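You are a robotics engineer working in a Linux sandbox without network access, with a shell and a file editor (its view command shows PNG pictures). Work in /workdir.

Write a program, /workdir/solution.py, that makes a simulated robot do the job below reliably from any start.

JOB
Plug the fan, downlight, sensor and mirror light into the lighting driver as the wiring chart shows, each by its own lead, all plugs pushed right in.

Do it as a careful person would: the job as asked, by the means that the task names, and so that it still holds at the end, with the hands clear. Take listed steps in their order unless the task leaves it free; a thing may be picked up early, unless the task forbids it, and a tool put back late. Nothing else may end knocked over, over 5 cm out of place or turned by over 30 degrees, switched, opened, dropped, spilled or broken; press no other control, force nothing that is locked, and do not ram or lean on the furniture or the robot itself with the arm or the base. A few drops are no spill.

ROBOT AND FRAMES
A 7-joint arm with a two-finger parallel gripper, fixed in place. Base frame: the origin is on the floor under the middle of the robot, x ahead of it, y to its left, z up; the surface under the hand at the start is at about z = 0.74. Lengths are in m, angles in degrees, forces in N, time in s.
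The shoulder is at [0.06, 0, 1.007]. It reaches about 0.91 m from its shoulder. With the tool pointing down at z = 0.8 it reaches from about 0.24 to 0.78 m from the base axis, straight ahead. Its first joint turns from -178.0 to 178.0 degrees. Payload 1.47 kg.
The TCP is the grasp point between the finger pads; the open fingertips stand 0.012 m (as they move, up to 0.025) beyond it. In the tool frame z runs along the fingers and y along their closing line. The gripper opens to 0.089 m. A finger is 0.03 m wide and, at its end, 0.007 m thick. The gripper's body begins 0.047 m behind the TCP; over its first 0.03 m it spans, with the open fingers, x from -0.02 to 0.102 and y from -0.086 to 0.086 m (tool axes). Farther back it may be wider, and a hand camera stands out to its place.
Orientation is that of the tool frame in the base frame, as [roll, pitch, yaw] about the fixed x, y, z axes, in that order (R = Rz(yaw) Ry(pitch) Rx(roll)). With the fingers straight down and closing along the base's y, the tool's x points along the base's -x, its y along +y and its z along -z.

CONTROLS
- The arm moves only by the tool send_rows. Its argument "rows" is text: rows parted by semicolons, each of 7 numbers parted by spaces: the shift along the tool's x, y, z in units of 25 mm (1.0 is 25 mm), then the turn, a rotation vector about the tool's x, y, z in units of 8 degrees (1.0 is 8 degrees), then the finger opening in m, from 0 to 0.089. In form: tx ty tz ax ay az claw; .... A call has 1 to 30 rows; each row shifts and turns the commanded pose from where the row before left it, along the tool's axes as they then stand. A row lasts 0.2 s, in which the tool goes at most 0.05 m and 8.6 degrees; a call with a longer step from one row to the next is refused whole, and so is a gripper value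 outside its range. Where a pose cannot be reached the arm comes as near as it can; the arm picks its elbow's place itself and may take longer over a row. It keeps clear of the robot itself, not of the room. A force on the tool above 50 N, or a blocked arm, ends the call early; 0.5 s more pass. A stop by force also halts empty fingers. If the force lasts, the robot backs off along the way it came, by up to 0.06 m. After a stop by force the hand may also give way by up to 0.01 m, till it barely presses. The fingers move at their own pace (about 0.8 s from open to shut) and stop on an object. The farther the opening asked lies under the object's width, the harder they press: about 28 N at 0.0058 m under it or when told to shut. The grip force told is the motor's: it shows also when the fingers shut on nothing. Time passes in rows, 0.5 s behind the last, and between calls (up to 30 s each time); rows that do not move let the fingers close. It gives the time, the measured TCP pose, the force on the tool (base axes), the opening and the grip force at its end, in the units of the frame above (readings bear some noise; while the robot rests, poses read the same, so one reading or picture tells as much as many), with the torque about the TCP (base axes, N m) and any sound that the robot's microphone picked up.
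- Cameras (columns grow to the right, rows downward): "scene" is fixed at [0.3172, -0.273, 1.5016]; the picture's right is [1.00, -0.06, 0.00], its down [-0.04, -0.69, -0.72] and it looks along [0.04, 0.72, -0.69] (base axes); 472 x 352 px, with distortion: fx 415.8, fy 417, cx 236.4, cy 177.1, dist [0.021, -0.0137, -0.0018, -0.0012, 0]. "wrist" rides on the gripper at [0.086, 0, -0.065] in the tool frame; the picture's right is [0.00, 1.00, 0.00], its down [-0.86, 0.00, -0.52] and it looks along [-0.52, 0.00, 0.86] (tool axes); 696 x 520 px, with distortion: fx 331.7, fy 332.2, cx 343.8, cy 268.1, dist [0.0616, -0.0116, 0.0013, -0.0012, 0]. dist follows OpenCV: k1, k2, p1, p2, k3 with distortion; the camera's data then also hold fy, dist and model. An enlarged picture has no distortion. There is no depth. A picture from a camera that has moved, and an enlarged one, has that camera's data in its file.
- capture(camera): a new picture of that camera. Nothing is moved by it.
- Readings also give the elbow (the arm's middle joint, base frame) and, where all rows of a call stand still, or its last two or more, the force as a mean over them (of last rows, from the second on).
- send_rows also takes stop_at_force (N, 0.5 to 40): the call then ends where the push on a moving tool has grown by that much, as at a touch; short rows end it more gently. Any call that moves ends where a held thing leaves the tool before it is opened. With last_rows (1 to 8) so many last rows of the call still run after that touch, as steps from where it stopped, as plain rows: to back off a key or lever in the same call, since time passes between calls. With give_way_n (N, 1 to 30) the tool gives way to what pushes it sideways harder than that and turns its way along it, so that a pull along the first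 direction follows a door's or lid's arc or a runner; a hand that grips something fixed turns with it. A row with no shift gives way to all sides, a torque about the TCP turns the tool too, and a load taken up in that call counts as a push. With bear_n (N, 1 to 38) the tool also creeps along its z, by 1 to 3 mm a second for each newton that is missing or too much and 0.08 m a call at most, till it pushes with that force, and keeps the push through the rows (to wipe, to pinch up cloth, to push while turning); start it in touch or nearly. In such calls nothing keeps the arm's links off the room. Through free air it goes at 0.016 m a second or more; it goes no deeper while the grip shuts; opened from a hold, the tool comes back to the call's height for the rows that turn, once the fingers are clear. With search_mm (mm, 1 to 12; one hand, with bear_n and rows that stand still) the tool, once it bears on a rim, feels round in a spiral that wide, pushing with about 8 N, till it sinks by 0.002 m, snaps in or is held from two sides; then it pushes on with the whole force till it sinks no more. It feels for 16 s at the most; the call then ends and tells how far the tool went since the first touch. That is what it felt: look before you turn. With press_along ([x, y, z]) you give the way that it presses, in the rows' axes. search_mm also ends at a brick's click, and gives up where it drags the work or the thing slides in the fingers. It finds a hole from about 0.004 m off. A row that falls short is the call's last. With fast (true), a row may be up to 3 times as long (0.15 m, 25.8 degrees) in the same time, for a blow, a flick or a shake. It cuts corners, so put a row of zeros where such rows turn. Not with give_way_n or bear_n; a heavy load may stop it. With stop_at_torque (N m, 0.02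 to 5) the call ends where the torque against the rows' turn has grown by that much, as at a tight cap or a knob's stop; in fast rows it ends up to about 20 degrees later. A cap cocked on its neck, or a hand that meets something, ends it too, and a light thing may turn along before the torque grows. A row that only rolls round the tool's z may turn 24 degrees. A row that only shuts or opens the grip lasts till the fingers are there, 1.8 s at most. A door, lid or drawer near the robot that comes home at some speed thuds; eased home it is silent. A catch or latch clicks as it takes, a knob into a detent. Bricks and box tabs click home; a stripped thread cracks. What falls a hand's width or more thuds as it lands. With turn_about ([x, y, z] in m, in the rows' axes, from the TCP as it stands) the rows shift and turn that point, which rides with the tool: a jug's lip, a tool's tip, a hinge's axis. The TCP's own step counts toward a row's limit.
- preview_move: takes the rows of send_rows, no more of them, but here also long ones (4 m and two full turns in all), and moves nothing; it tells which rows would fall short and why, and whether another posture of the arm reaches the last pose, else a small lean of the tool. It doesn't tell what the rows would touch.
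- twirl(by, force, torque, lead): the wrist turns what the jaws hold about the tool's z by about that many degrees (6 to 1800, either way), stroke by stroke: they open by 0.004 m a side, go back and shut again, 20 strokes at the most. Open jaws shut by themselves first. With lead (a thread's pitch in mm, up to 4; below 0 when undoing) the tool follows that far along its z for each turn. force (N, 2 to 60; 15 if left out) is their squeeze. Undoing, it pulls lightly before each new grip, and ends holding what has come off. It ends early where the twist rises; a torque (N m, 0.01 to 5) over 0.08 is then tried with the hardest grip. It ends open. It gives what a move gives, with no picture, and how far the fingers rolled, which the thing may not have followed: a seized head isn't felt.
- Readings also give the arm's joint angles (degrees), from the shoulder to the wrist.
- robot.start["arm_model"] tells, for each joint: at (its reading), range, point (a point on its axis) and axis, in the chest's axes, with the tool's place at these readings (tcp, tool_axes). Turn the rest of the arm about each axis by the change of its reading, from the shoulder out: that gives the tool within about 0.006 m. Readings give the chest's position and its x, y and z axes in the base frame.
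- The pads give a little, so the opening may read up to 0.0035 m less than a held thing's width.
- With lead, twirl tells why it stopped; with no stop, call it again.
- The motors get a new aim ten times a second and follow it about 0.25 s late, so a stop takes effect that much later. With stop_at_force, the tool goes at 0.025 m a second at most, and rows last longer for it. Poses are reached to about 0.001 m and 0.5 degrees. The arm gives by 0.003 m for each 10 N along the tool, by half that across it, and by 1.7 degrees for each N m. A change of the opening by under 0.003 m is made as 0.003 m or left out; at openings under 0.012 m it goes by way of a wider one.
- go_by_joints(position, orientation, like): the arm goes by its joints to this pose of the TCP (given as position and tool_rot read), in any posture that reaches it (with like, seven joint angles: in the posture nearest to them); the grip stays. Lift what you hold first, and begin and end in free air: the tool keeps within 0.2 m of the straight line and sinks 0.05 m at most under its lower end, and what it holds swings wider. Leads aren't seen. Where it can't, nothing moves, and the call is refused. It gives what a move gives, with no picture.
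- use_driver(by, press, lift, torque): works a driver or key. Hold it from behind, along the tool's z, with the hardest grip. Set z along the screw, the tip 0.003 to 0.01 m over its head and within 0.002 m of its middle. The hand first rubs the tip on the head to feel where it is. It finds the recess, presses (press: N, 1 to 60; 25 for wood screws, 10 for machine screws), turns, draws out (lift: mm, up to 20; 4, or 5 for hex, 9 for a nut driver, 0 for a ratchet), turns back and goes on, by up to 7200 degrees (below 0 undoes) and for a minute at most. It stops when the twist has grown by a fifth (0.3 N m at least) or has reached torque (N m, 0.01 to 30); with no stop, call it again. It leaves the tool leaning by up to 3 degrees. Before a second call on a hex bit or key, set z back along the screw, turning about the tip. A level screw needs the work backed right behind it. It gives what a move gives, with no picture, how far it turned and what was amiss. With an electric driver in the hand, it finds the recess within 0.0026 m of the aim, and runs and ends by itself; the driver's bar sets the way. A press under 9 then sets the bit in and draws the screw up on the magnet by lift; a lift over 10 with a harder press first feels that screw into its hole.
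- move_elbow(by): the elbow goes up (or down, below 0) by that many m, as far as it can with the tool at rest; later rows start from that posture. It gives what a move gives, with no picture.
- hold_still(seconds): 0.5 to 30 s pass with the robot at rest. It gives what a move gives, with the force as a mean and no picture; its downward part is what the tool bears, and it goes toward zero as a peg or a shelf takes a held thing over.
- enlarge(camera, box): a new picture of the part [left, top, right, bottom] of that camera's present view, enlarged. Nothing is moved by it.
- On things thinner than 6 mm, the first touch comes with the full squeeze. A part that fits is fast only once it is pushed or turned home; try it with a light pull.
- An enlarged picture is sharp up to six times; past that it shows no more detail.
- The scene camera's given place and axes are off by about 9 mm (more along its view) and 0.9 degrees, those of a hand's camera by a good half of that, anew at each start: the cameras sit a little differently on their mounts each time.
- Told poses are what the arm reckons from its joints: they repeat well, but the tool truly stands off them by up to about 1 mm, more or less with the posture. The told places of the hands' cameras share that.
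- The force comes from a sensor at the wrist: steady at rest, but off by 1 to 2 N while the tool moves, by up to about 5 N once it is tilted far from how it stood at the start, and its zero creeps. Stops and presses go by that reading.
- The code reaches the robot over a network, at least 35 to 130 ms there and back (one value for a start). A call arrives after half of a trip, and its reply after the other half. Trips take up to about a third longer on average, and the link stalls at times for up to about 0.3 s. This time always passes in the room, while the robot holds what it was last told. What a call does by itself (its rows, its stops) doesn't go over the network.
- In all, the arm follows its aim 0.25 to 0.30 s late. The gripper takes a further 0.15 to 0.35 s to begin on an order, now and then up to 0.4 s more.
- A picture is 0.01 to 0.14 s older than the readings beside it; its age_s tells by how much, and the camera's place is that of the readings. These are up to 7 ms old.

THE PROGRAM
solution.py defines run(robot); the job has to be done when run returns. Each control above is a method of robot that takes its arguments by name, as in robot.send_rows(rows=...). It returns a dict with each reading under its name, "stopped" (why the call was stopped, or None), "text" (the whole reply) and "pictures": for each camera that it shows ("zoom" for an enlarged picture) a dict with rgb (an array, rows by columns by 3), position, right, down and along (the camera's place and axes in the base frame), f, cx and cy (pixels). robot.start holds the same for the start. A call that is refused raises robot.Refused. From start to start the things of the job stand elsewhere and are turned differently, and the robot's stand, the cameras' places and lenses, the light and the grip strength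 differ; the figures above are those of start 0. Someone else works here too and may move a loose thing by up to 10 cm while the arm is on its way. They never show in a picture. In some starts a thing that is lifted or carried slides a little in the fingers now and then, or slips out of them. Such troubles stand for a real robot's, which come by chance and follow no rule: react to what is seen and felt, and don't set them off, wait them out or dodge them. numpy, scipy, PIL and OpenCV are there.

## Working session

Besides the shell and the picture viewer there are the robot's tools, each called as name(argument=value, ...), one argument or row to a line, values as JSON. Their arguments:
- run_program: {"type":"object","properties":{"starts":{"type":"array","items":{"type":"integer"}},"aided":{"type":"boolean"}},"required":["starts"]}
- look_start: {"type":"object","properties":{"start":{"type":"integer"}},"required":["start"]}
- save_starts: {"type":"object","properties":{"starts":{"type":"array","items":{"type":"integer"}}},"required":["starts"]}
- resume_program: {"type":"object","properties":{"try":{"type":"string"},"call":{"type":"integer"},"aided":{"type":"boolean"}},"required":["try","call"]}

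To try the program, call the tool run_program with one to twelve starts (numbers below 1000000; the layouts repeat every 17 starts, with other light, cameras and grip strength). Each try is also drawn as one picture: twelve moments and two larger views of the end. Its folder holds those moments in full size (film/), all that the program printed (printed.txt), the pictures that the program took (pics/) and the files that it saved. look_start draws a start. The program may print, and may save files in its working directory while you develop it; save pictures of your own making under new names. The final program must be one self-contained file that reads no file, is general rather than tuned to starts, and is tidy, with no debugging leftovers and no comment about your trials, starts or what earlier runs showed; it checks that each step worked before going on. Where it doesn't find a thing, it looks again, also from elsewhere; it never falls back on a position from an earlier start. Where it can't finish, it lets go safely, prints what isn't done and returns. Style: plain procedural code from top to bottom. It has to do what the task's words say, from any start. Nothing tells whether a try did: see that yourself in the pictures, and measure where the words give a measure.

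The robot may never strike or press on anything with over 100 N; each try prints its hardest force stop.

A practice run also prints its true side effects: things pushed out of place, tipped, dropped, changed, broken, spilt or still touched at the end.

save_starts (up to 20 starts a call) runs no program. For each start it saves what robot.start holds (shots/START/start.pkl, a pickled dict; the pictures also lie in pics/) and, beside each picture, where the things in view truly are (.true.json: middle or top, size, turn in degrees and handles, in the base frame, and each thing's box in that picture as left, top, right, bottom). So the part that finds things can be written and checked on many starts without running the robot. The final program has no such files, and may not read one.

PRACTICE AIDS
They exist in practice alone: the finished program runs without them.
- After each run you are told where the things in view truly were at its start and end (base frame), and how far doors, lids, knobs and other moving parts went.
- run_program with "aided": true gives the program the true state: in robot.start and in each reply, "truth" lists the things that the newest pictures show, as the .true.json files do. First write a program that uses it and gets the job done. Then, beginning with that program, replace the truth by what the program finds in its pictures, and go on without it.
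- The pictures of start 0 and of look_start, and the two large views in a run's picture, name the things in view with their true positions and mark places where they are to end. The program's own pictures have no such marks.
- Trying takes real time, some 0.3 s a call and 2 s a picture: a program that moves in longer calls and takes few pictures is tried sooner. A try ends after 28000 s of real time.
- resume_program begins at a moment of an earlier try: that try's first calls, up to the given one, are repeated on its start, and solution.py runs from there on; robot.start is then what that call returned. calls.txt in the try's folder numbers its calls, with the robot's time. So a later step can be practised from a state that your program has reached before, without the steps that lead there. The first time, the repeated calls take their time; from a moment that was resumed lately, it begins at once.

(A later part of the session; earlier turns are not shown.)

```bash
cd /workdir; ls runs; for s in 7 4; do echo "== $s"; cut -c1-260 runs/014_start$s/log.txt | grep -v "press\|touch \[" ; done
```

```text
002_start1
003_start5
004_start5
005_start5
007_start0
007_start1
007_start10
007_start12
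007_start16
007_start2
007_start4
007_start7
008_start16
008_start4
009_start11
009_start16
009_start3
009_start4
010_start12
010_start5
010_start7
010_start8
011_start8
012_start8
013_start8
014_start12
014_start16
014_start4
014_start5
014_start7
014_start8
== 7
   MOVE t 10.5 [-40.5 289.1 125.2] [-55.   0.   0.] got [-44.9 270.6 131.5] [-52.4  -0.1  -0.1] [0.2 0.3 0.2] 0.0237 [ 84.2  70.1 -23.   24.2  21.7  87.6 -97.7] chest axes: [[1.0, 0.0, 0.0], [0.0, 1.0, 0.0], [0.0, 0.0, 1.0]] 
   MOVE t 40.5 [-127.4  239.8  300. ] [  0.  -10.9   0. ] got [-128.4  226.2  298.9] [  0.  -10.9   0. ] [-0.3  0.7 -0.7] 0.0237 [  76.5   53.6    5.8   23.     1.8  112.4 -144.1] chest axes: [[1.0, 0.0001, 0.0], [-0.0001, 1.0, 0.0], [0.0, 0.0, 1.0]] 
   raw [-214.8 -132.9    7. ] [82.1  0.1  0.8] 0.93 1.64
green t 47.5 [-215.2 -133.9    7. ] -> -0.069 failures 0
   plug in [82.1  0.   0.8] turn=-360 lean=0 roll=-8 back=7 opening=24 floor=1 socket_roll=0 beyond=3.39 touch=0
   grip True short 1.6 width 0.0143 28.0
   MOVE t 104.6 [-127.4  239.8  300. ] [  0.  -10.9   0. ] got [-128.8  229.6  300. ] [  0.1 -10.5   0.2] [ 0.2  0.5 -0.1] 0.0239 [  77.2   53.2    3.8   23.6    3.4  111.8 -144.3] chest axes: [[1.0, 0.0001, 0.0], [-0.0001, 1.0, 0.0], [0.0, 0.0, 1.0]] 
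   raw [-163.7 -133.3    6.7] [76.3  0.1  1.3] 0.93 1.69
green t 112.8 [-163.4 -133.3    7. ] -> -0.324 failures 0
   plug in [76.3  0.   1.3] turn=-360 lean=0 roll=0 back=7 opening=24 floor=4.8 socket_roll=15 beyond=2.2 touch=0
   grip True short 1.5 width 0.014 28.0
   MOVE t 159.4 [-133.6 -269.2  299.8] [-23.6 -11.    0. ] got [ -36.1 -336.3  166.2] [-320.9   -1.1   13.2] [0.1 0.5 0.2] 0.0239 [175.7 -72.9 -93.9  49.5 -64.4 107.  143.8] chest axes: [[1.0, 0.0, 0.0], [0.0, 1.0, 0.0], [0.0, 0.0, 1.0]] 
   MOVE t 160.4 [-127.4   -0.2  300. ] [  0.  -10.9   0. ] got [ -39.4 -330.4  169.7] [-314.    -1.2   12.4] [-0.2  0.7  0.1] 0.0239 [175.2 -72.1 -93.7  52.  -65.1 107.4 138.6] chest axes: [[1.0, 0.0, 0.0], [0.0, 1.0, 0.0], [0.0, 0.0, 1.0]] 
   MOVE t 166.9 [-127.4  239.8  300. ] [  0.  -10.9   0. ] got [-95.1  30.8 253.6] [-114.7   -7.6    4.7] [-0.2  0.8 -0.1] 0.0239 [175.3 -41.9 -92.9  99.4 -44.1  72.3 -20.8] chest axes: [[1.0, 0.0, 0.0], [0.0, 1.0, 0.0], [0.0, 0.0, 1.0]] 
   MOVE t 173.0 [-119.8  158.3  140.7] [0.  9.7 0. ] got [-119.7   37.   141.2] [-0.1  9.9  0.1] [-0.1  0.3  0. ] 0.0239 [ 175.2  -61.9  -89.5  112.7  -72.6   75.2 -117.2] chest axes: [[1.0, 0.0001, 0.0], [-0.0001, 1.0, 0.0], [0.0, 0.0, 1.0]] 
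   MOVE t 173.9 [-34.9  58.3 148.6] [  0. -12.   0.] got [-119.8   37.1  141.1] [-0.1 10.   0.1] [0.  0.3 0.1] 0.0239 [ 175.2  -61.9  -89.5  112.8  -72.6   75.1 -117.2] chest axes: [[1.0, 0.0, 0.0], [0.0, 1.0, 0.0], [0.0, 0.0, 1.0]] 
   raw [-105.8   58.2    7.4] [-84.8   0.6   3.1] 0.97 1.46
red t 173.9 [-106.    58.5    7. ] -> -0.023 failures 0
   MOVE t 177.1 [-75.9 162.1 140.7] [0.  9.7 0. ] got [-76.1  -3.3 141.1] [-0.2  9.5  0. ] [-0.2  0.5  0. ] 0.0239 [ 175.4  -65.   -90.9  105.2  -73.9   77.3 -124.6] chest axes: [[1.0, 0.0001, 0.0], [-0.0001, 1.0, 0.0], [0.0, 0.0, 1.0]] 
   MOVE t 178.1 [  9.   62.1 148.6] [  0. -12.   0.] got [-76.2  -3.6 140.9] [-0.2  9.5  0. ] [-0.4  0.5  0.1] 0.0239 [ 175.3  -65.   -91.   105.2  -73.9   77.3 -124.6] chest axes: [[1.0, 0.0, 0.0], [0.0, 1.0, 0.0], [0.0, 0.0, 1.0]] 
   raw [-61.5  62.9   6.4] [-84.7   0.7   1.9] 0.94 1.42
red t 178.1 [-62.1  62.2   7. ] -> 0.326 failures 0
   MOVE t 181.8 [-124.1  199.8  140.1] [0.  9.3 0. ] got [-123.8   39.8  140.5] [-0.2  9.4  0.1] [-0.2  0.5  0.1] 0.0239 [ 175.4  -61.   -89.9  113.   -71.5   74.6 -117.1] chest axes: [[1.0, 0.0001, 0.0], [-0.0001, 1.0, 0.0], [0.0, 0.0, 1.0]] 
   MOVE t 182.7 [-38.9  99.8 148.6] [  0. -12.   0.] got [-123.8   39.7  140.5] [-0.1  9.4  0.2] [-0.3  0.4  0.1] 0.0239 [ 175.3  -61.1  -89.9  113.1  -71.5   74.6 -117.1] chest axes: [[1.0, 0.0, 0.0], [0.0, 1.0, 0.0], [0.0, 0.0, 1.0]] 
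   drag [-110.  100.    3.] 0.042 [-102.5  155.5   38. ] 12
   MOVE t 185.9 [-80.1   1.8 140.1] [0.  9.3 0. ] got [-87.2   6.8 140.9] [-0.1  9.3  0.2] [-0.3  0.6  0.4] 0.0239 [ 175.3  -62.2  -92.   107.2  -71.5   74.9 -123.5] chest axes: [[1.0, 0.0, 0.0], [0.0, 1.0, 0.0], [0.0, 0.0, 1.0]] 
   MOVE t 186.8 [-80.1 201.8 140.1] [0.  9.3 0. ] got [-86.3   7.3 140.9] [-0.2  9.4  0.1] [-0.3  0.4  0. ] 0.0239 [ 175.5  -62.2  -92.2  107.   -71.6   74.9 -123.4] chest axes: [[1.0, 0.0, 0.0], [0.0, 1.0, 0.0], [0.0, 0.0, 1.0]] 
   MOVE t 187.8 [  5.1 101.8 148.6] [  0. -12.   0.] got [-86.3   7.5 140.8] [-0.2  9.4  0.1] [-0.2  0.5  0. ] 0.0239 [ 175.5  -62.2  -92.1  107.   -71.6   74.9 -123.4] chest axes: [[1.0, 0.0, 0.0], [0.0, 1.0, 0.0], [0.0, 0.0, 1.0]] 
   drag [-66. 102.   3.] 0.042 None 0
   MOVE t 190.5 [-127.4  239.8  300. ] [  0.  -10.9   0. ] got [-86.4   7.3 141.9] [-0.7  9.4  0.1] [-0.3  0.7  0.3] 0.0239 [ 175.5  -62.   -92.1  106.9  -71.5   75.  -123. ] chest axes: [[1.0, 0.0, 0.0], [0.0, 1.0, 0.0], [0.0, 0.0, 1.0]] 
   MOVE t 191.4 [-127.4   -0.2  300. ] [  0.  -10.9   0. ] got [-88.4   5.1 154.5] [-0.6  8.   0.2] [-0.1  0.5  0.2] 0.0239 [ 175.5  -59.2  -92.4  105.7  -67.1   75.2 -125. ] chest axes: [[1.0, 0.0, 0.0], [0.0, 1.0, 0.0], [0.0, 0.0, 1.0]] 
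   MOVE t 197.9 [-119.2  158.6  140.7] [0.  9.7 0. ] got [-118.8   35.7  139.9] [-0.1  9.6 -0.2] [-0.2  0.6 -0.1] 0.0239 [ 175.5  -59.9  -91.   112.4  -70.8   73.7 -118. ] chest axes: [[1.0, 0.0001, 0.0], [-0.0001, 1.0, 0.0], [0.0, 0.0, 1.0]] 
   MOVE t 198.8 [-34.2  58.6 148.6] [  0. -12.   0.] got [-118.8   35.7  139.9] [-0.1  9.6 -0.2] [-0.1  0.6  0. ] 0.0239 [ 175.5  -59.9  -91.   112.4  -70.8   73.7 -118. ] chest axes: [[1.0, 0.0, 0.0], [0.0, 1.0, 0.0], [0.0, 0.0, 1.0]] 
   raw [-105.6   58.3    7.1] [-84.5   0.3   3.1] 0.98 1.37
red t 198.8 [-105.3   58.8    7. ] -> -0.023 failures 1
   MOVE t 202.5 [-75.7 162.7 140.7] [0.  9.7 0. ] got [-75.9  -2.4 140. ] [-0.2  9.8  0. ] [0.  0.5 0.2] 0.0239 [ 175.4  -63.7  -92.   105.5  -73.1   75.7 -124.7] chest axes: [[1.0, 0.0, 0.0], [0.0, 1.0, 0.0], [0.0, 0.0, 1.0]] 
   MOVE t 203.4 [  9.3  62.7 148.6] [  0. -12.   0.] got [-75.9  -2.5 140.1] [-0.1  9.8  0. ] [0.  0.4 0.2] 0.0239 [ 175.4  -63.7  -92.   105.5  -73.1   75.7 -124.7] chest axes: [[1.0, 0.0, 0.0], [0.0, 1.0, 0.0], [0.0, 0.0, 1.0]] 
   raw [-61.1  63.4   5.5] [-84.5   0.3   0.2] 0.94 1.41
red t 203.4 [-61.9  62.9   7. ] -> 0.326 failures 1
   MOVE t 207.3 [-128.1  223.8  140.1] [0.  9.3 0. ] got [-128.    42.2  140.3] [-0.2  9.1  0.1] [-0.4  0.9  0.1] 0.0239 [ 175.4  -59.7  -90.4  113.6  -70.2   73.7 -117. ] chest axes: [[1.0, 0.0, 0.0], [0.0, 1.0, 0.0], [0.0, 0.0, 1.0]] 
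   MOVE t 208.3 [-42.9 123.8 148.6] [  0. -12.   0.] got [-128.    42.4  140.5] [-0.2  9.1  0.1] [0.  0.8 0.3] 0.0239 [ 175.4  -59.7  -90.3  113.6  -70.2   73.7 -117. ] chest axes: [[1.0, 0.0, 0.0], [0.0, 1.0, 0.0], [0.0, 0.0, 1.0]] 
   drag [-114.  124.    3.] 0.066 None 0
   MOVE t 212.3 [-86.1  26.8 140.1] [0.  9.3 0. ] got [-125.5   41.1  141.6] [-0.   9.1  0.2] [-0.4  0.8  0.2] 0.0239 [ 175.5  -61.   -89.7  113.   -71.    74.9 -117.1] chest axes: [[1.0, 0.0, 0.0], [0.0, 1.0, 0.0], [0.0, 0.0, 1.0]] 
   MOVE t 213.3 [-86.1 226.8 140.1] [0.  9.3 0. ] got [-123.9   40.7  141.6] [-0.1  9.5  0.5] [-0.5  0.6 -0.1] 0.0239 [ 175.2  -61.1  -89.7  113.2  -71.4   74.4 -117.1] chest axes: [[1.0, 0.0, 0.0], [0.0, 1.0, 0.0], [0.0, 0.0, 1.0]] 
   MOVE t 214.2 [ -0.9 126.8 148.6] [  0. -12.   0.] got [-124.    40.7  141.6] [-0.1  9.5  0.5] [-0.3  0.7 -0.1] 0.0239 [ 175.2  -61.1  -89.7  113.2  -71.4   74.4 -117.1] chest axes: [[1.0, 0.0, 0.0], [0.0, 1.0, 0.0], [0.0, 0.0, 1.0]] 
   drag [-72. 127.   3.] 0.066 None 0
   MOVE t 217.5 [-127.4  239.8  300. ] [  0.  -10.9   0. ] got [-124.    40.7  141.6] [-0.1  9.5  0.5] [-0.5  0.6 -0.2] 0.0239 [ 175.2  -61.1  -89.7  113.2  -71.4   74.4 -117.1] chest axes: [[1.0, 0.0, 0.0], [0.0, 1.0, 0.0], [0.0, 0.0, 1.0]] 
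   MOVE t 218.5 [-127.4   -0.2  300. ] [  0.  -10.9   0. ] got [-124.4   30.7  176.8] [-0.6  5.3  0.1] [-0.4  0.8  0.2] 0.0239 [ 175.4  -49.7  -92.7  108.6  -56.2   73.  -125. ] chest axes: [[1.0, 0.0, 0.0], [0.0, 1.0, 0.0], [0.0, 0.0, 1.0]] 
   MOVE t 225.1 [-130.6   83.5  140.7] [0.  9.7 0. ] got [-130.4   47.6  141.8] [-0.2  9.7  0.3] [-0.6  0.6  0.5] 0.0239 [ 175.5  -57.1  -91.4  114.3  -68.6   71.1 -116.7] chest axes: [[1.0, 0.0001, 0.0], [-0.0001, 1.0, 0.0], [0.0, 0.0, 1.0]] 
   MOVE t 226.1 [-45.6 -16.5 148.6] [  0. -12.   0.] got [-128.9   45.3  141.5] [-0.1  9.7  0.4] [-0.3  0.8 -0.1] 0.0239 [ 175.3  -57.1  -91.5  114.2  -68.6   71.  -117.1] chest axes: [[1.0, 0.0, 0.0], [0.0, 1.0, 0.0], [0.0, 0.0, 1.0]] 
   raw [-117.4  -15.3    7.8] [71.2 -1.7 -2.8] 0.96 1.79
blue t 226.1 [-116.8  -16.4    7. ] -> 0.181 failures 0
   MOVE t 228.1 [-88.5  70.9 140.7] [0.  9.7 0. ] got [-129.    45.5  141.5] [-0.1  9.7  0.4] [-0.3  0.8 -0.2] 0.0239 [ 175.3  -57.1  -91.5  114.2  -68.6   71.  -117.1] chest axes: [[1.0, 0.0, 0.0], [0.0, 1.0, 0.0], [0.0, 0.0, 1.0]] 
   MOVE t 231.0 [ -3.6 -29.1 148.6] [  0. -12.   0.] got [-51.8 -84.4 145.4] [0.1 0.1 0.2] [-1.3  1.   0.1] 0.0239 [ 175.4  -69.2  -90.6   91.2  -69.1   88.9 -138.8] chest axes: [[1.0, 0.0001, 0.0001], [-0.0001, 1.0, -0.0001], [-0.0001, 0.0001, 1.0]] 
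   raw [-74.8 -28.5   6.9] [72.8  1.  -2.1] 0.89 1.78
blue t 231.0 [-74.7 -28.9   7. ] -> 0.069 failures 0
   MOVE t 239.0 [-58.9 -57.8 148.6] [ -1.3 -12.    0. ] got [-116.6   10.1  143.4] [-1.5  3.   0.3] [-0.6  0.8  0.3] 0.0239 [ 175.2  -62.4  -90.2  107.2  -66.    80.1 -122.7] chest axes: [[1.0, 0.0, 0.0], [0.0, 1.0, 0.0], [0.0, 0.0, 1.0]] 
   drag [-130.  -56.    3.] 0.042 [-136.   -74.     3.5] 10
   drag turn=-360 lean=0 roll=0 back=0 opening=15 floor=-2 beyond=5.5 touch=0.0524 to [-167.3 -111.2   26.5] [-298.1    0.     0. ]
   grip True short 1.5 width 0.0036 28.2
   MOVE t 276.0 [-127.4   -0.2  300. ] [  0.  -10.9   0. ] got [-129.2  -73.2  299.5] [ -6.5 -11.    0. ] [-0.1  0.8  0.2] 0.0244 [ 175.3  -44.1  -93.    81.7  -37.2  102.4 -140.1] chest axes: [[1.0, 0.0, 0.0], [0.0, 1.0, 0.0], [0.0, 0.0, 1.0]] 
   MOVE t 276.9 [-127.4  239.8  300. ] [  0.  -10.9   0. ] got [-129.2  -71.5  299.4] [ -6.5 -11.    0. ] [-0.5  0.5  0. ] 0.0244 [ 175.5  -44.2  -93.    81.7  -37.1  102.4 -139.9] chest axes: [[1.0, 0.0, 0.0], [0.0, 1.0, 0.0], [0.0, 0.0, 1.0]] 
   raw [-231.8    9.9    6.8] [-78.4  -1.   -1.2] 0.94 1.52
yellow t 284.1 [-231.7   10.2    7. ] -> -0.18 failures 0
   plug in [-78.4   0.   -1.2] turn=0 lean=0 roll=0 back=7 opening=24 floor=1 socket_roll=0 beyond=6 touch=0
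   grip True short 0.6 width 0.014 28.2
   MOVE t 331.4 [-127.4  239.8  300. ] [  0.  -10.9   0. ] got [-130.1  228.8  300.2] [  0.4 -10.9   0.4] [-0.6  0.5 -0.1] 0.0239 [  71.6   55.6   31.8   21.6  -19.1  113.7 -139.5] chest axes: [[1.0, 0.0001, 0.0], [-0.0001, 1.0, 0.0], [0.0, 0.0, 1.0]] 
   raw [-132.3   33.     7. ] [36.  -0.9  1.8] 0.93 1.57
yellow t 337.0 [-131.5   32.6    7. ] -> 0.023 failures 0
   plug in [36.   0.   1.8] turn=-360 lean=0 roll=0 back=7 opening=24 floor=1 socket_roll=0 beyond=6 touch=0
   grip True short 0.4 width 0.014 27.9
   MOVE t 388.6 [-127.4  239.8  300. ] [  0.  -10.9   0. ] got [-126.   234.4  296.4] [ -7.8 -10.5   0.1] [-0.5  1.1  0.6] 0.0239 [  76.1   56.4   10.4   18.7   -1.2  112.8 -135.2] chest axes: [[1.0, 0.0, 0.0], [0.0, 1.0, 0.0], [0.0, 0.0, 1.0]] 
   raw [-138.1  -53.7    6.5] [59.   0.7  1.4] 0.93 1.69
blue t 398.5 [-138.2  -55.3    7. ] -> 0.181 failures 0
   plug in [59.   0.   1.4] turn=-360 lean=0 roll=0 back=7 opening=24 floor=1 socket_roll=15 beyond=6 touch=0
   grip True short 1.0 width 0.014 28.2
   MOVE t 448.6 [-127.4  239.8  300. ] [  0.  -10.9   0. ] got [-39.1 174.6 173.7] [-300.1   -1.5   12.3] [-0.4  0.1 -0.1] 0.0239 [ 77.   69.7 -50.5  21.   54.8 105.9 137.4] chest axes: [[1.0, 0.0, 0.0], [0.0, 1.0, 0.0], [0.0, 0.0, 1.0]] 
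   raw [-22.   12.2   7.2] [24.5 -0.   0.2] 0.63 1.38
blue t 466.6 [-26.5   8.4   7. ] -> 0.069 failures 0
   shift turn=-360 lean=15 roll=10 back=22 opening=19 floor=1 beyond=-0.724 touch=0.929 to [-108.7  -34.3   31.5] [-360.   15.   10.]
   grip True short 0.5 width 0.0143 27.8
   MOVE t 517.7 [-127.4  239.8  300. ] [  0.  -10.9   0. ] got [-129.7  226.1  300.3] [  0.2 -10.9   0.2] [-0.2  0.2 -0.3] 0.0239 [  76.8   56.1    6.1   18.1    1.5  114.8 -144.1] chest axes: [[1.0, 0.0001, 0.0], [-0.0001, 1.0, 0.0], [0.0, 0.0, 1.0]] 
   raw [-79.3 -30.8   7.6] [-5.8 -1.5 -0.7] 0.92 1.72
blue t 524.0 [-79. -31.   7.] -> 0.069 failures 0
   plug in [-5.8  0.  -0.7] turn=0 lean=0 roll=0 back=7 opening=24 floor=1 socket_roll=0 beyond=6 touch=0
   grip True short 1.1 width 0.014 28.5
   MOVE t 559.2 [-127.4  239.8  300. ] [  0.  -10.9   0. ] got [-123.7  232.2  291.2] [-0.1 -9.8 -0.2] [-0.5  0.4 -0.1] 0.0239 [  74.    56.3   22.8   20.5  -13.1  112.3 -140.8] chest axes: [[1.0, 0.0001, 0.0], [-0.0001, 1.0, 0.0], [0.0, 0.0, 1.0]] 
   raw [-105.2   58.2    7. ] [-84.1  -0.6   1.3] 0.92 1.01
red t 569.6 [-105.5   58.4    7. ] -> -0.023 failures 2
   MOVE t 575.6 [  9.9  59.  148.6] [  0. -12.   0.] got [  3.9  65.1 146.7] [ -0.2 -10.5   0.6] [-0.2  0.3  0. ] 0.0239 [  58.    71.6   21.8   16.6  -16.6  102.6 -160.2] chest axes: [[1.0, -0.0001, 0.0], [0.0001, 1.0, 0.0], [0.0, 0.0, 1.0]] 
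   raw [-61.7  62.4   6.7] [-83.5  -1.5   0.4] 0.82 1.46
red t 575.6 [-61.2  59.2   7. ] -> 0.326 failures 2
   shift turn=0 lean=0 roll=0 back=-5 opening=24 floor=1 beyond=6 touch=0.259 to [-135.4   43.    26. ] [-24.1   0.    0. ]
   grip True short 0.5 width 0.014 27.9
   MOVE t 606.1 [-127.4  239.8  300. ] [  0.  -10.9   0. ] got [-128.1  232.9  293.6] [ -0.7 -10.4  -0.1] [-0.1  0.2  0.6] 0.0239 [  73.1   57.4   31.    19.1  -19.8  114.  -138.8] chest axes: [[1.0, 0.0, 0.0], [0.0, 1.0, 0.0], [0.0, 0.0, 1.0]] 
   raw [-136.1   42.     6.9] [-37.6  -0.7   0.2] 0.92 1.77
red t 618.0 [-136.3   41.6    7. ] -> -0.023 failures 0
   plug in [-37.6   0.    0.2] turn=0 lean=0 roll=0 back=7 opening=24 floor=1 socket_roll=0 beyond=6 touch=0
   grip True short 0.9 width 0.014 27.7
   MOVE t 660.2 [-127.4  239.8  300. ] [  0.  -10.9   0. ] got [-130.5  229.6  299.8] [  0.4 -10.7   0.2] [-0.6  0.3  0.5] 0.0239 [  70.8   55.4   35.2   22.8  -22.   113.4 -138.7] chest axes: [[1.0, 0.0001, 0.0], [-0.0001, 1.0, 0.0], [0.0, 0.0, 1.0]] 
   MOVE t 666.3 [  9.8  59.5 148.6] [  0. -12.   0.] got [  5.2  53.5 147.3] [ -0.1 -10.7  -0.1] [ 0.  -0.1  0.6] 0.0239 [  53.8   68.2   30.4   24.5  -24.3  100.4 -158.6] chest axes: [[1.0, 0.0001, 0.0], [-0.0001, 1.0, 0.0], [0.0, 0.0, 1.0]] 
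   raw [-61.   61.    6.5] [-68.6   1.    1.2] 0.8 1.28
red t 666.3 [-61.4  59.6   7. ] -> 0.326 failures 2
   shift turn=0 lean=0 roll=10 back=-14 opening=19 floor=1 beyond=3.18 touch=0.352 to [-66.7 114.2  28.5] [-8.6  0.  10. ]
   grip True short 0.7 width 0.014 28.0
   MOVE t 678.8 [-45.9  14.   32.2] [-68.6   0.2   9.9] got [-55.6  30.8  29. ] [-68.6   0.1   9.5] [-2.1 -2.   2.4] 0.014 [ 35.   38.5  27.8 105.5 -28.9  32.9 -76.9] stopped in row 2: the force on the tool changed by as much as was asked; the commanded pose n
   MOVE t 699.3 [-127.4  239.8  300. ] [  0.  -10.9   0. ] got [-124.2  232.4  291.5] [ -0.8 -10.5   0.7] [-0.2  0.2  0.4] 0.0239 [  70.4   57.5   40.3   21.2  -26.6  113.  -137.2] chest axes: [[1.0, 0.0001, 0.0], [-0.0001, 1.0, 0.0], [0.0, 0.0, 1.0]] 
   MOVE t 710.6 [ -7.6 118.7 148.6] [  0. -12.   0.] got [-16.2 126.3 148.6] [ -0.3 -10.    0.2] [-1.   0.1  0.5] 0.0239 [  58.9   73.    53.3   18.7  -45.2  104.  -150. ] chest axes: [[1.0, 0.0, 0.0001], [0.0, 1.0, 0.0], [-0.0001, 0.0, 1.0]] 
   raw [-79.2 119.9   7.4] [-3.3 -0.8  0.7] 0.92 1.7
red t 710.6 [-78.7 118.8   7. ] -> 0.326 failures 2
   shift turn=0 lean=0 roll=0 back=4 opening=24 floor=1 beyond=6 touch=0 to [-84. 135.  26.] [0. 0. 0.]
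   grip True short 1.1 width 0.014 28.2
   MOVE t 738.1 [-127.4  239.8  300. ] [  0.  -10.9   0. ] got [-123.4  231.9  288.5] [ -0.2 -10.2   0.3] [-0.5  0.3  0.7] 0.0239 [  69.1   59.7   54.6   20.2  -39.9  114.8 -135.8] chest axes: [[1.0, 0.0001, 0.0], [-0.0001, 1.0, 0.0], [0.0, 0.0, 1.0]] 
   MOVE t 752.2 [ -6.2 137.  148.6] [  0. -12.   0.] got [-21.  153.2 147.3] [ 0.  -8.7  0. ] [-0.4  0.2  0.3] 0.0239 [  59.3   70.4   47.9   24.5  -39.7   99.8 -147.2] chest axes: [[1.0, 0.0, -0.0001], [0.0, 1.0, 0.0], [0.0001, 0.0, 1.0]] 
   raw [-78.  137.7   6.9] [ 6.5 -0.6 -1.3] 0.92 1.72
red t 752.2 [-77.3 137.1   7. ] -> 0.326 failures 2
   shift turn=0 lean=0 roll=0 back=4 opening=24 floor=1 beyond=6 touch=0 to [-84. 135.  26.] [0. 0. 0.]
   grip True short 0.8 width 0.014 28.0
   MOVE t 778.2 [-127.4  239.8  300. ] [  0.  -10.9   0. ] got [-124.3  232.3  289.5] [  0.  -10.   -0.1] [-0.3  0.2  0.6] 0.0239 [  69.3   58.8   51.1   21.1  -36.8  114.3 -136.1] chest axes: [[1.0, 0.0001, 0.0], [-0.0001, 1.0, 0.0], [0.0, 0.0, 1.0]] 
   MOVE t 791.6 [ -7.  135.3 148.6] [  0. -12.   0.] got [-20.  150.1 147.6] [-0.  -8.9  0.2] [-0.4  0.2  0.2] 0.0239 [  61.4   72.1   45.9   19.6  -38.5  101.5 -149.1] chest axes: [[1.0, 0.0, 0.0], [0.0, 1.0, 0.0], [0.0, 0.0, 1.0]] 
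   raw [-79.  136.5   7.6] [ 5.8 -0.9 -1.4] 0.92 1.7
red t 791.6 [-78.1 135.5   7. ] -> 0.326 failures 3
   drag [-222.   84.    3.] 0.156 [-229.5   79.5    6.5] 18
   drag turn=-360 lean=0 roll=0 back=0 opening=20 floor=-2 beyond=6 touch=0.0656 to [-201.4 -102.4   26. ] [-297.4    0.     0. ]
   grip True short 1.0 width 0.0031 28.0
   MOVE t 845.8 [-127.4  239.8  300. ] [  0.  -10.9   0. ] got [-129.3  225.9  301.2] [ -0.  -10.9   0.4] [-0.8  0.3  0.2] 0.0239 [  74.2   56.3   20.5   18.5  -10.3  114.7 -141.5] chest axes: [[1.0, 0.0001, 0.0], [-0.0001, 1.0, 0.0], [0.0, 0.0, 1.0]] 
   raw [-169.6   98.     8.3] [79.4 -4.8 -1.2] 0.93 1.64
red t 851.6 [-169.1   98.4    7. ] -> 0.326 failures 0
   plug in [79.4  0.  -1.2] turn=-180 lean=20 roll=0 back=3 opening=20 floor=1 socket_roll=0 beyond=0.926 touch=0.843
   grip False short 2.5 width 0.02 0.0
   not picked, share 1.0
   MOVE t 872.4 [-127.4  239.8  300. ] [  0.  -10.9   0. ] got [-129.3  233.2  293.4] [ -3.9 -11.4   0.1] [-0.6  0.4  0.4] 0.0239 [  74.8   55.7   16.5   20.8   -6.1  112.8 -137.8] chest axes: [[1.0, 0.0, 0.0], [0.0, 1.0, 0.0], [0.0, 0.0, 1.0]] 
   raw [-168.7   99.4    7.6] [78.5 -3.9  1.2] 0.93 1.69
red t 883.5 [-168.2   98.     7. ] -> 0.326 failures 1
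   shift turn=-360 lean=0 roll=0 back=-5 opening=24 floor=1 beyond=6 touch=0 to [-150.3  121.6   26. ] [-341.5    0.     0. ]
   grip True short 0.4 width 0.014 27.9
   MOVE t 927.0 [-127.4  239.8  300. ] [  0.  -10.9   0. ] got [-127.6  236.7  295.8] [ -7.1 -10.7   0.1] [-0.7  0.6  0.8] 0.0239 [  76.6   55.1    7.8   21.1    1.1  111.8 -136. ] chest axes: [[1.0, 0.0, 0.0], [0.0, 1.0, 0.0], [0.0, 0.0, 1.0]] 
real 1271 maps 19
== 4
   MOVE t 10.2 [-40.4 289.1 125.3] [-55.   0.   0.] got [-44.  265.2 134.4] [-51.8   0.3   0.4] [ 0.2 -0.1  0.3] 0.0244 [ 80.2  70.1  -7.   22.3   6.3  87.3 -95.6] chest axes: [[1.0, 0.0001, 0.0], [-0.0001, 1.0, 0.0], [0.0, 0.0, 1.0]] 
   MOVE t 43.5 [-127.4  239.9  300.1] [  0.  -10.9   0. ] got [-128.9  228.3  298.3] [ -0.1 -10.9   0.1] [-0.5  0.3  0.3] 0.0244 [  76.1   53.6    7.9   23.3    0.2  112.2 -143.5] chest axes: [[1.0, 0.0001, 0.0], [-0.0001, 1.0, 0.0], [0.0, 0.0, 1.0]] 
   raw [-135.2 -169.     6.7] [95.7  0.5 -1.9] 0.94 1.7
green t 50.9 [-135.2 -169.6    7. ] -> -0.069 failures 0
   plug in [95.7  0.  -1.9] turn=-360 lean=0 roll=0 back=7 opening=24 floor=1 socket_roll=0 beyond=6 touch=0
   grip True short 0.8 width 0.014 27.4
   MOVE t 108.8 [-127.4  239.9  300.1] [  0.  -10.9   0. ] got [-129.7  228.   301.1] [  0.1 -10.9   0.3] [0.  0.5 0.1] 0.0241 [  74.4   54.6   16.8   21.6   -7.   113.2 -142.1] chest axes: [[1.0, 0.0001, 0.0], [-0.0001, 1.0, 0.0], [0.0, 0.0, 1.0]] 
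   raw [ -38.5 -128.4    6.9] [19.5  0.4  0.9] 0.89 1.61
green t 117.7 [ -37.4 -128.3    7. ] -> -0.325 failures 0
   plug in [19.5  0.   0.9] turn=-360 lean=0 roll=0 back=3 opening=20 floor=1 socket_roll=0 beyond=6 touch=0.0345
   grip False short 8.3 width 0.02 0.0
   not picked, share 0.8167
   MOVE t 154.7 [-127.4  239.9  300.1] [  0.  -10.9   0. ] got [-127.3  222.4  301.5] [ -0.1 -11.    0.2] [0.  0.1 0.2] 0.0241 [  76.    55.     6.9   20.     0.9  114.1 -144.3] chest axes: [[1.0, 0.0, 0.0], [0.0, 1.0, 0.0], [0.0, 0.0, 1.0]] 
   raw [ -38.5 -128.4    6.6] [19.5  1.  -0. ] 0.85 1.54
green t 162.6 [ -37.1 -128.2    7. ] -> -0.325 failures 1
   plug in [19.5  0.  -0. ] turn=-360 lean=0 roll=0 back=3 opening=20 floor=1 socket_roll=0 beyond=6 touch=0.047
   grip False short 8.5 width 0.02 0.1
   not picked, share 0.8333
   MOVE t 200.1 [-127.4  239.9  300.1] [  0.  -10.9   0. ] got [-128.2  226.4  300. ] [  0.  -10.9   0.2] [ 0.1  0.4 -0.7] 0.0241 [  76.    54.     8.    22.2    0.1  112.8 -143.8] chest axes: [[1.0, 0.0001, 0.0], [-0.0001, 1.0, 0.0], [0.0, 0.0, 1.0]] 
   raw [ -38.6 -128.5    6.9] [19.4  0.3  0.2] 0.89 1.63
green t 208.4 [ -37.1 -128.2    7. ] -> -0.325 failures 2
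   shift turn=-360 lean=0 roll=0 back=4 opening=19 floor=1 beyond=6 touch=0.0425 to [ -84. -120.   26.] [-360.    0.    0.]
   grip False short 5.5 width 0.0189 0.1
   not picked, share 0.8167
   MOVE t 246.8 [-127.4  239.9  300.1] [  0.  -10.9   0. ] got [-127.6  225.   298.6] [ -0.  -11.    0.1] [ 0.2  0.7 -0.2] 0.0241 [  75.9   55.7    9.3   19.2   -1.1  114.2 -143.7] chest axes: [[1.0, 0.0001, 0.0], [-0.0001, 1.0, 0.0], [0.0, 0.0, 1.0]] 
   raw [ -38.1 -127.2    6.8] [19.7  0.3 -0.1] 0.91 1.7
green t 254.2 [ -36.9 -126.5    7. ] -> -0.325 failures 3
   drag [-150. -156.    3.] 0.12 [-144.  -154.5    2. ] 18
   drag turn=-360 lean=0 roll=0 back=0 opening=20 floor=-2 beyond=4 touch=0 to [-205.8 -151.2   28. ] [-351.7    0.     0. ]
   grip True short 1.9 width 0.0036 27.7
   MOVE t 307.6 [-127.4  239.9  300.1] [  0.  -10.9   0. ] got [-128.7  225.9  299.6] [ -0.  -10.6  -0.1] [ 0.   0.7 -0.2] 0.0241 [  75.5   49.8    8.2   30.    -0.1  109.1 -143.8] chest axes: [[1.0, 0.0001, 0.0], [-0.0001, 1.0, 0.0], [0.0, 0.0, 1.0]] 
   raw [ -74.5 -151.6    7.1] [ 3.2 -0.6  0.6] 0.91 1.7
green t 316.5 [ -74.  -151.7    7. ] -> -0.325 failures 0
   plug in [3.2 0.  0.6] turn=-360 lean=0 roll=0 back=7 opening=24 floor=1 socket_roll=0 beyond=6 touch=0
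   grip True short 0.6 width 0.014 28.1
   MOVE t 379.5 [-127.4  239.9  300.1] [  0.  -10.9   0. ] got [-128.6  226.4  300.3] [  0.2 -10.8   0. ] [-0.5  0.3 -0.3] 0.0241 [  72.9   55.1   24.9   21.4  -13.9  113.6 -140.8] chest axes: [[1.0, 0.0001, 0.0], [-0.0001, 1.0, 0.0], [0.0, 0.0, 1.0]] 
   raw [-120.9   36.3    6.9] [-64.3  -0.9   1. ] 0.94 1.59
red t 386.0 [-120.9   36.7    7. ] -> -0.023 failures 0
   plug in [-64.3   0.    1. ] turn=0 lean=0 roll=0 back=7 opening=24 floor=1 socket_roll=0 beyond=6 touch=0
   grip True short 1.3 width 0.014 27.9
   MOVE t 429.2 [-127.4  239.9  300.1] [  0.  -10.9   0. ] got [-129.7  229.   299.9] [  0.  -11.    0.2] [ 0.3  0.3 -0.5] 0.0241 [  73.9   54.1   18.7   22.9   -8.4  112.6 -141.6] chest axes: [[1.0, 0.0001, 0.0], [-0.0001, 1.0, 0.0], [0.0, 0.0, 1.0]] 
   raw [-30.1   9.8   6.8] [-73.   -0.8   3.1] 0.91 1.33
red t 437.6 [-29.8   9.4   7. ] -> 0.325 failures 0
   shift turn=0 lean=0 roll=20 back=4 opening=24 floor=1 beyond=-0.53 touch=0 to [-85.9  37.4  31. ] [-13.   0.  20.]
   grip True short 0.9 width 0.0152 28.2
   MOVE t 471.1 [-127.4  239.9  300.1] [  0.  -10.9   0. ] got [-126.3  234.   294.8] [ -0.3 -10.5   0.7] [0.4 0.2 0. ] 0.0241 [  72.6   54.5   24.4   23.9  -12.7  111.1 -140.1] chest axes: [[1.0, 0.0001, 0.0], [-0.0001, 1.0, 0.0], [0.0, 0.0, 1.0]] 
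   MOVE t 483.1 [ 23.7  32.3 151. ] [  0.  -10.2   0. ] got [ 17.4  39.8 151.5] [ 0.  -8.8  0.2] [ 0.1  0.5 -0.2] 0.0241 [  56.2   69.8   17.    19.1  -13.2  100.3 -163.1] chest axes: [[1.0, 0.0, 0.0], [0.0, 1.0, 0.0], [0.0, 0.0, 1.0]] 
   raw [-40.7  32.9   7.6] [-47.6  -3.7   3.4] 0.92 1.7
red t 483.1 [-39.9  32.3   7. ] -> 0.325 failures 0
   plug in [-47.6   0.    3.4] turn=0 lean=20 roll=0 back=7 opening=24 floor=1 socket_roll=0 beyond=0.926 touch=0.254
   grip True short 0.9 width 0.014 27.8
   MOVE t 529.4 [-127.4  239.9  300.1] [  0.  -10.9   0. ] got [-120.7  246.9  287.2] [-0.4 -8.1  0.3] [-0.3  0.4 -0.4] 0.0241 [  74.9   55.6   21.3   22.9  -12.4  108.8 -139.9] chest axes: [[1.0, 0.0, 0.0], [0.0, 1.0, 0.0], [0.0, 0.0, 1.0]] 
   raw [ -46.9 -169.9    7.1] [89.7 -0.4 -0.9] 0.94 1.8
blue t 542.6 [ -46.8 -170.     7. ] -> 0.18 failures 0
   plug in [89.7  0.  -0.9] turn=-360 lean=0 roll=-8 back=7 opening=20 floor=1 socket_roll=15 beyond=3.67 touch=0
   grip True short 0.9 width 0.014 28.0
   MOVE t 598.5 [-127.4  239.9  300.1] [  0.  -10.9   0. ] got [-38.5 173.9 174.1] [-301.    -1.5   12.5] [-0.2  0.6 -0.3] 0.0241 [ 77.   69.3 -49.4  21.7  53.8 105.6 137.9] chest axes: [[1.0, 0.0, 0.0], [0.0, 1.0, 0.0], [0.0, 0.0, 1.0]] 
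   MOVE t 600.0 [-127.4   -0.1  300.1] [  0.  -10.9   0. ] got [-43.7 166.3 178. ] [-290.2   -1.6   12.1] [-0.2  0.7 -0.6] 0.0241 [ 77.2  67.7 -44.3  22.8  46.6 106.  127.5] chest axes: [[1.0, 0.0, 0.0], [0.0, 1.0, 0.0], [0.0, 0.0, 1.0]] 
   raw [ -26.8 -145.4    7.3] [-21.3  -0.6  -0.4] 0.91 1.89
blue t 617.6 [ -26.4 -145.4    7. ] -> 0.069 failures 0
   plug in [-21.3   0.   -0.4] turn=0 lean=10 roll=0 back=7 opening=24 floor=1 socket_roll=0 beyond=3.45 touch=0
   grip True short 0.6 width 0.014 27.7
   MOVE t 662.1 [-127.4  239.9  300.1] [  0.  -10.9   0. ] got [-124.9  232.8  293.4] [  0.2 -10.    0. ] [ 0.2  0.3 -0.6] 0.0241 [  73.1   54.8   24.    23.4  -13.5  111.3 -140.7] chest axes: [[1.0, 0.0001, 0.0], [-0.0001, 1.0, 0.0], [0.0, 0.0, 1.0]] 
   raw [-199.2   46.5    6.8] [-96.1  -0.1   0.9] 0.93 1.49
yellow t 674.2 [-198.9   48.3    7. ] -> -0.18 failures 0
   plug in [-96.1   0.    0.9] turn=0 lean=0 roll=0 back=7 opening=24 floor=1 socket_roll=0 beyond=6 touch=0
   grip True short 0.7 width 0.014 27.8
   MOVE t 725.8 [-127.4  239.9  300.1] [  0.  -10.9   0. ] got [-129.8  229.2  300.5] [  0.  -10.6   0.2] [ 0.5  0.  -0.1] 0.0241 [  70.7   57.2   42.2   20.   -28.6  115.1 -137.7] chest axes: [[1.0, 0.0001, 0.0], [-0.0001, 1.0, 0.0001], [0.0, -0.0001, 1.0]] 
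   raw [-152.3  -66.9    6.9] [-162.2   -0.2   -0.6] 0.94 1.57
yellow t 734.0 [-151.7  -67.1    7. ] -> 0.023 failures 0
   plug in [-162.2    0.    -0.6] turn=0 lean=0 roll=0 back=7 opening=24 floor=1 socket_roll=0 beyond=6 touch=0
   not picked, share 0.4
   MOVE t 753.0 [-127.4  239.9  300.1] [  0.  -10.9   0. ] got [-128.2  225.6  300.5] [ -0.1 -10.7   0. ] [ 0.2  0.3 -0.8] 0.0241 [  69.9   57.3   44.3   20.3  -30.5  115.4 -137.5] chest axes: [[1.0, 0.0001, 0.0], [-0.0001, 1.0, 0.0], [0.0, 0.0, 1.0]] 
   raw [-152.2  -66.9    6.4] [-162.2   -0.5   -0.2] 0.94 1.51
yellow t 761.9 [-151.2  -67.3    7. ] -> 0.023 failures 1
   plug in [-162.2    0.    -0.2] turn=0 lean=0 roll=0 back=7 opening=24 floor=1 socket_roll=0 beyond=6 touch=0
   not picked, share 0.2667
   MOVE t 781.6 [-127.4  239.9  300.1] [  0.  -10.9   0. ] got [-130.2  229.5  301.3] [  0.3 -10.7   0.4] [ 0.3  0.1 -0.3] 0.0241 [  69.6   56.9   45.1   21.4  -30.4  114.8 -137.2] chest axes: [[1.0, 0.0001, 0.0], [-0.0001, 1.0, 0.0], [0.0, 0.0, 1.0]] 
   raw [-152.1  -66.8    6.6] [-162.2   -0.7    0.9] 0.95 1.52
yellow t 789.6 [-151.4  -67.     7. ] -> 0.023 failures 2
   shift turn=0 lean=0 roll=0 back=4 opening=24 floor=1 beyond=6 touch=0 to [-154.2  -56.1   26. ] [-102.2    0.     0. ]
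   not picked, share 0.3167
   MOVE t 809.5 [-127.4  239.9  300.1] [  0.  -10.9   0. ] got [-128.9  228.2  299.5] [ -0.1 -10.6  -0.1] [ 0.   0.2 -0.7] 0.0241 [  69.7   56.2   41.6   22.6  -27.6  114.  -137.3] chest axes: [[1.0, 0.0001, 0.0], [-0.0001, 1.0, 0.0], [0.0, 0.0, 1.0]] 
   raw [-152.3  -67.     6.8] [-162.1    0.1    1.7] 0.94 1.62
yellow t 816.5 [-150.7  -66.9    7. ] -> 0.023 failures 3
   drag [-66. -97.   3.] 0.126 [-75.  -95.5  29. ] 12
   drag turn=-360 lean=0 roll=0 back=0 opening=20 floor=-2 beyond=6 touch=0.0124 to [ -88.3 -268.5   26. ] [-252.8    0.     0. ]
   grip True short 0.2 width 0.0032 27.4
   MOVE t 848.0 [ -88.3 -268.5   46. ] [-252.8    0.     0. ] got [ -85.1 -232.6   50.5] [-253.2    0.2   -0.3] [-1.4  2.8 -0.8] 0.0032 [ 29.   29.7   6.  107.6  -3.9  42.8  65.3] stopped in row 8: the force on the tool changed by as much as was asked; the com
   MOVE t 869.5 [-127.4  239.9  300.1] [  0.  -10.9   0. ] got [-128.9  229.6  301. ] [ -0.  -10.6   0.4] [ 0.1  0.4 -0.4] 0.0241 [  71.9   53.4   25.4   25.   -13.4  111.5 -140.1] chest axes: [[1.0, 0.0001, 0.0], [-0.0001, 1.0, 0.0], [0.0, 0.0, 1.0]] 
doubted [  -0.1 -180.1   36. ]
yellow t 877.5 [ -15.1 -180.1   36. ] -> -0.18 failures 0
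   MOVE t 885.6 [-127.4  239.9  300.1] [  0.  -10.9   0. ] got [-128.7  229.4  298.9] [ -0.1 -10.7   0.3] [ 0.   0.6 -0.6] 0.0241 [  73.1   55.1   24.    21.7  -12.9  113.  -140.6] chest axes: [[1.0, 0.0001, 0.0], [-0.0001, 1.0, 0.0], [0.0, 0.0, 1.0]] 
   raw [-139.8  -96.    10. ] [-128.1   -0.4  -30.4] 0.65 1.59
yellow t 893.5 [-138.1  -98.2    7. ] -> -0.18 failures 0
   raw [-130.7 -213.1    7. ] [-35.3   0.3  -1.9] 0.91 1.7
yellow t 900.9 [-130.4 -213.5    7. ] -> 0.023 failures 0
   plug in [-35.3   0.   -1.9] turn=0 lean=0 roll=0 back=7 opening=24 floor=1 socket_roll=0 beyond=6 touch=0
   grip True short 0.7 width 0.014 27.8
   MOVE t 946.2 [-127.4  239.9  300.1] [  0.  -10.9   0. ] got [-122.5  227.7  290. ] [  0.2 -10.4   0.1] [-0.5  0.  -0.9] 0.0241 [  71.3   58.9   41.4   18.3  -29.   114.8 -138.8] chest axes: [[1.0, 0.0001, 0.0001], [-0.0001, 1.0, 0.0], [-0.0001, 0.0, 1.0]] 
real 1184 maps 19
```

```bash
cd /workdir; cat dev/maps.py dev/lib.py; python3 dev/maps.py runs/014_start7
```

```text
exec(open('dev/lib.py').read())
import os
def mosaic(e,step=0.002):
    pts=grid([0.05,0.5,0.007],[0,-step,0],[-step,0,0],int(1.0/step),int(0.36/step))
    out=np.zeros(pts.shape,np.uint8); best=np.full(pts.shape[:2],np.inf)
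    job=dict(table_colour=e['table_colour'])
    for p in e['views']:
        v=as_view(p,e['frame'],e['mount']); im,ins=sample(v,cv2.GaussianBlur(v['rgb'],(0,0),0.6),pts)
        d=np.where(colours_at(job,v,pts,np.zeros(v['rgb'].shape[:2],np.uint8))==HIDDEN,np.inf,np.linalg.norm(pts-v['eye'],axis=-1))
        out[d<best]=im[d<best]; best=np.minimum(best,d)
    return out
if __name__=='__main__':
    ims=[]
    for d in sys.argv[1:]:
        L=[e for e in load(d) if e['kind']=='map']
        for k,e in enumerate(L):
            im=mosaic(e); cv2.putText(im,f"{d.split('start')[-1]}:{k} t={e['time']:.0f}",(3,175),0,0.45,(255,255,255),1); ims.append(im)
        while len(ims)%3: ims.append(ims[0]*0)
    save('view/a.png',tile(ims,3))
import sys, glob, pickle, time, json
sys.path.insert(0,'/workdir/dev')
from geo import save, tile
for _f in sorted(glob.glob('/workdir/src/*.py')): exec(compile(open(_f).read(),_f,'exec'))
np.set_printoptions(precision=4,suppress=True,linewidth=200)
def small(im,f): return cv2.resize(im,None,fx=f,fy=f,interpolation=cv2.INTER_AREA)
def say(*a): pass
def note(*a,**k): pass
def say_move(*a): pass
def load(d):
    L=pickle.load(open(d+'/log.pkl','rb'))
    for e in L:
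        for key in ('views','enlarged'):
            for p in e.get(key,[]):
                if p['rgb'].ndim<3: p['rgb']=cv2.imdecode(p['rgb'],1)
    return L
```

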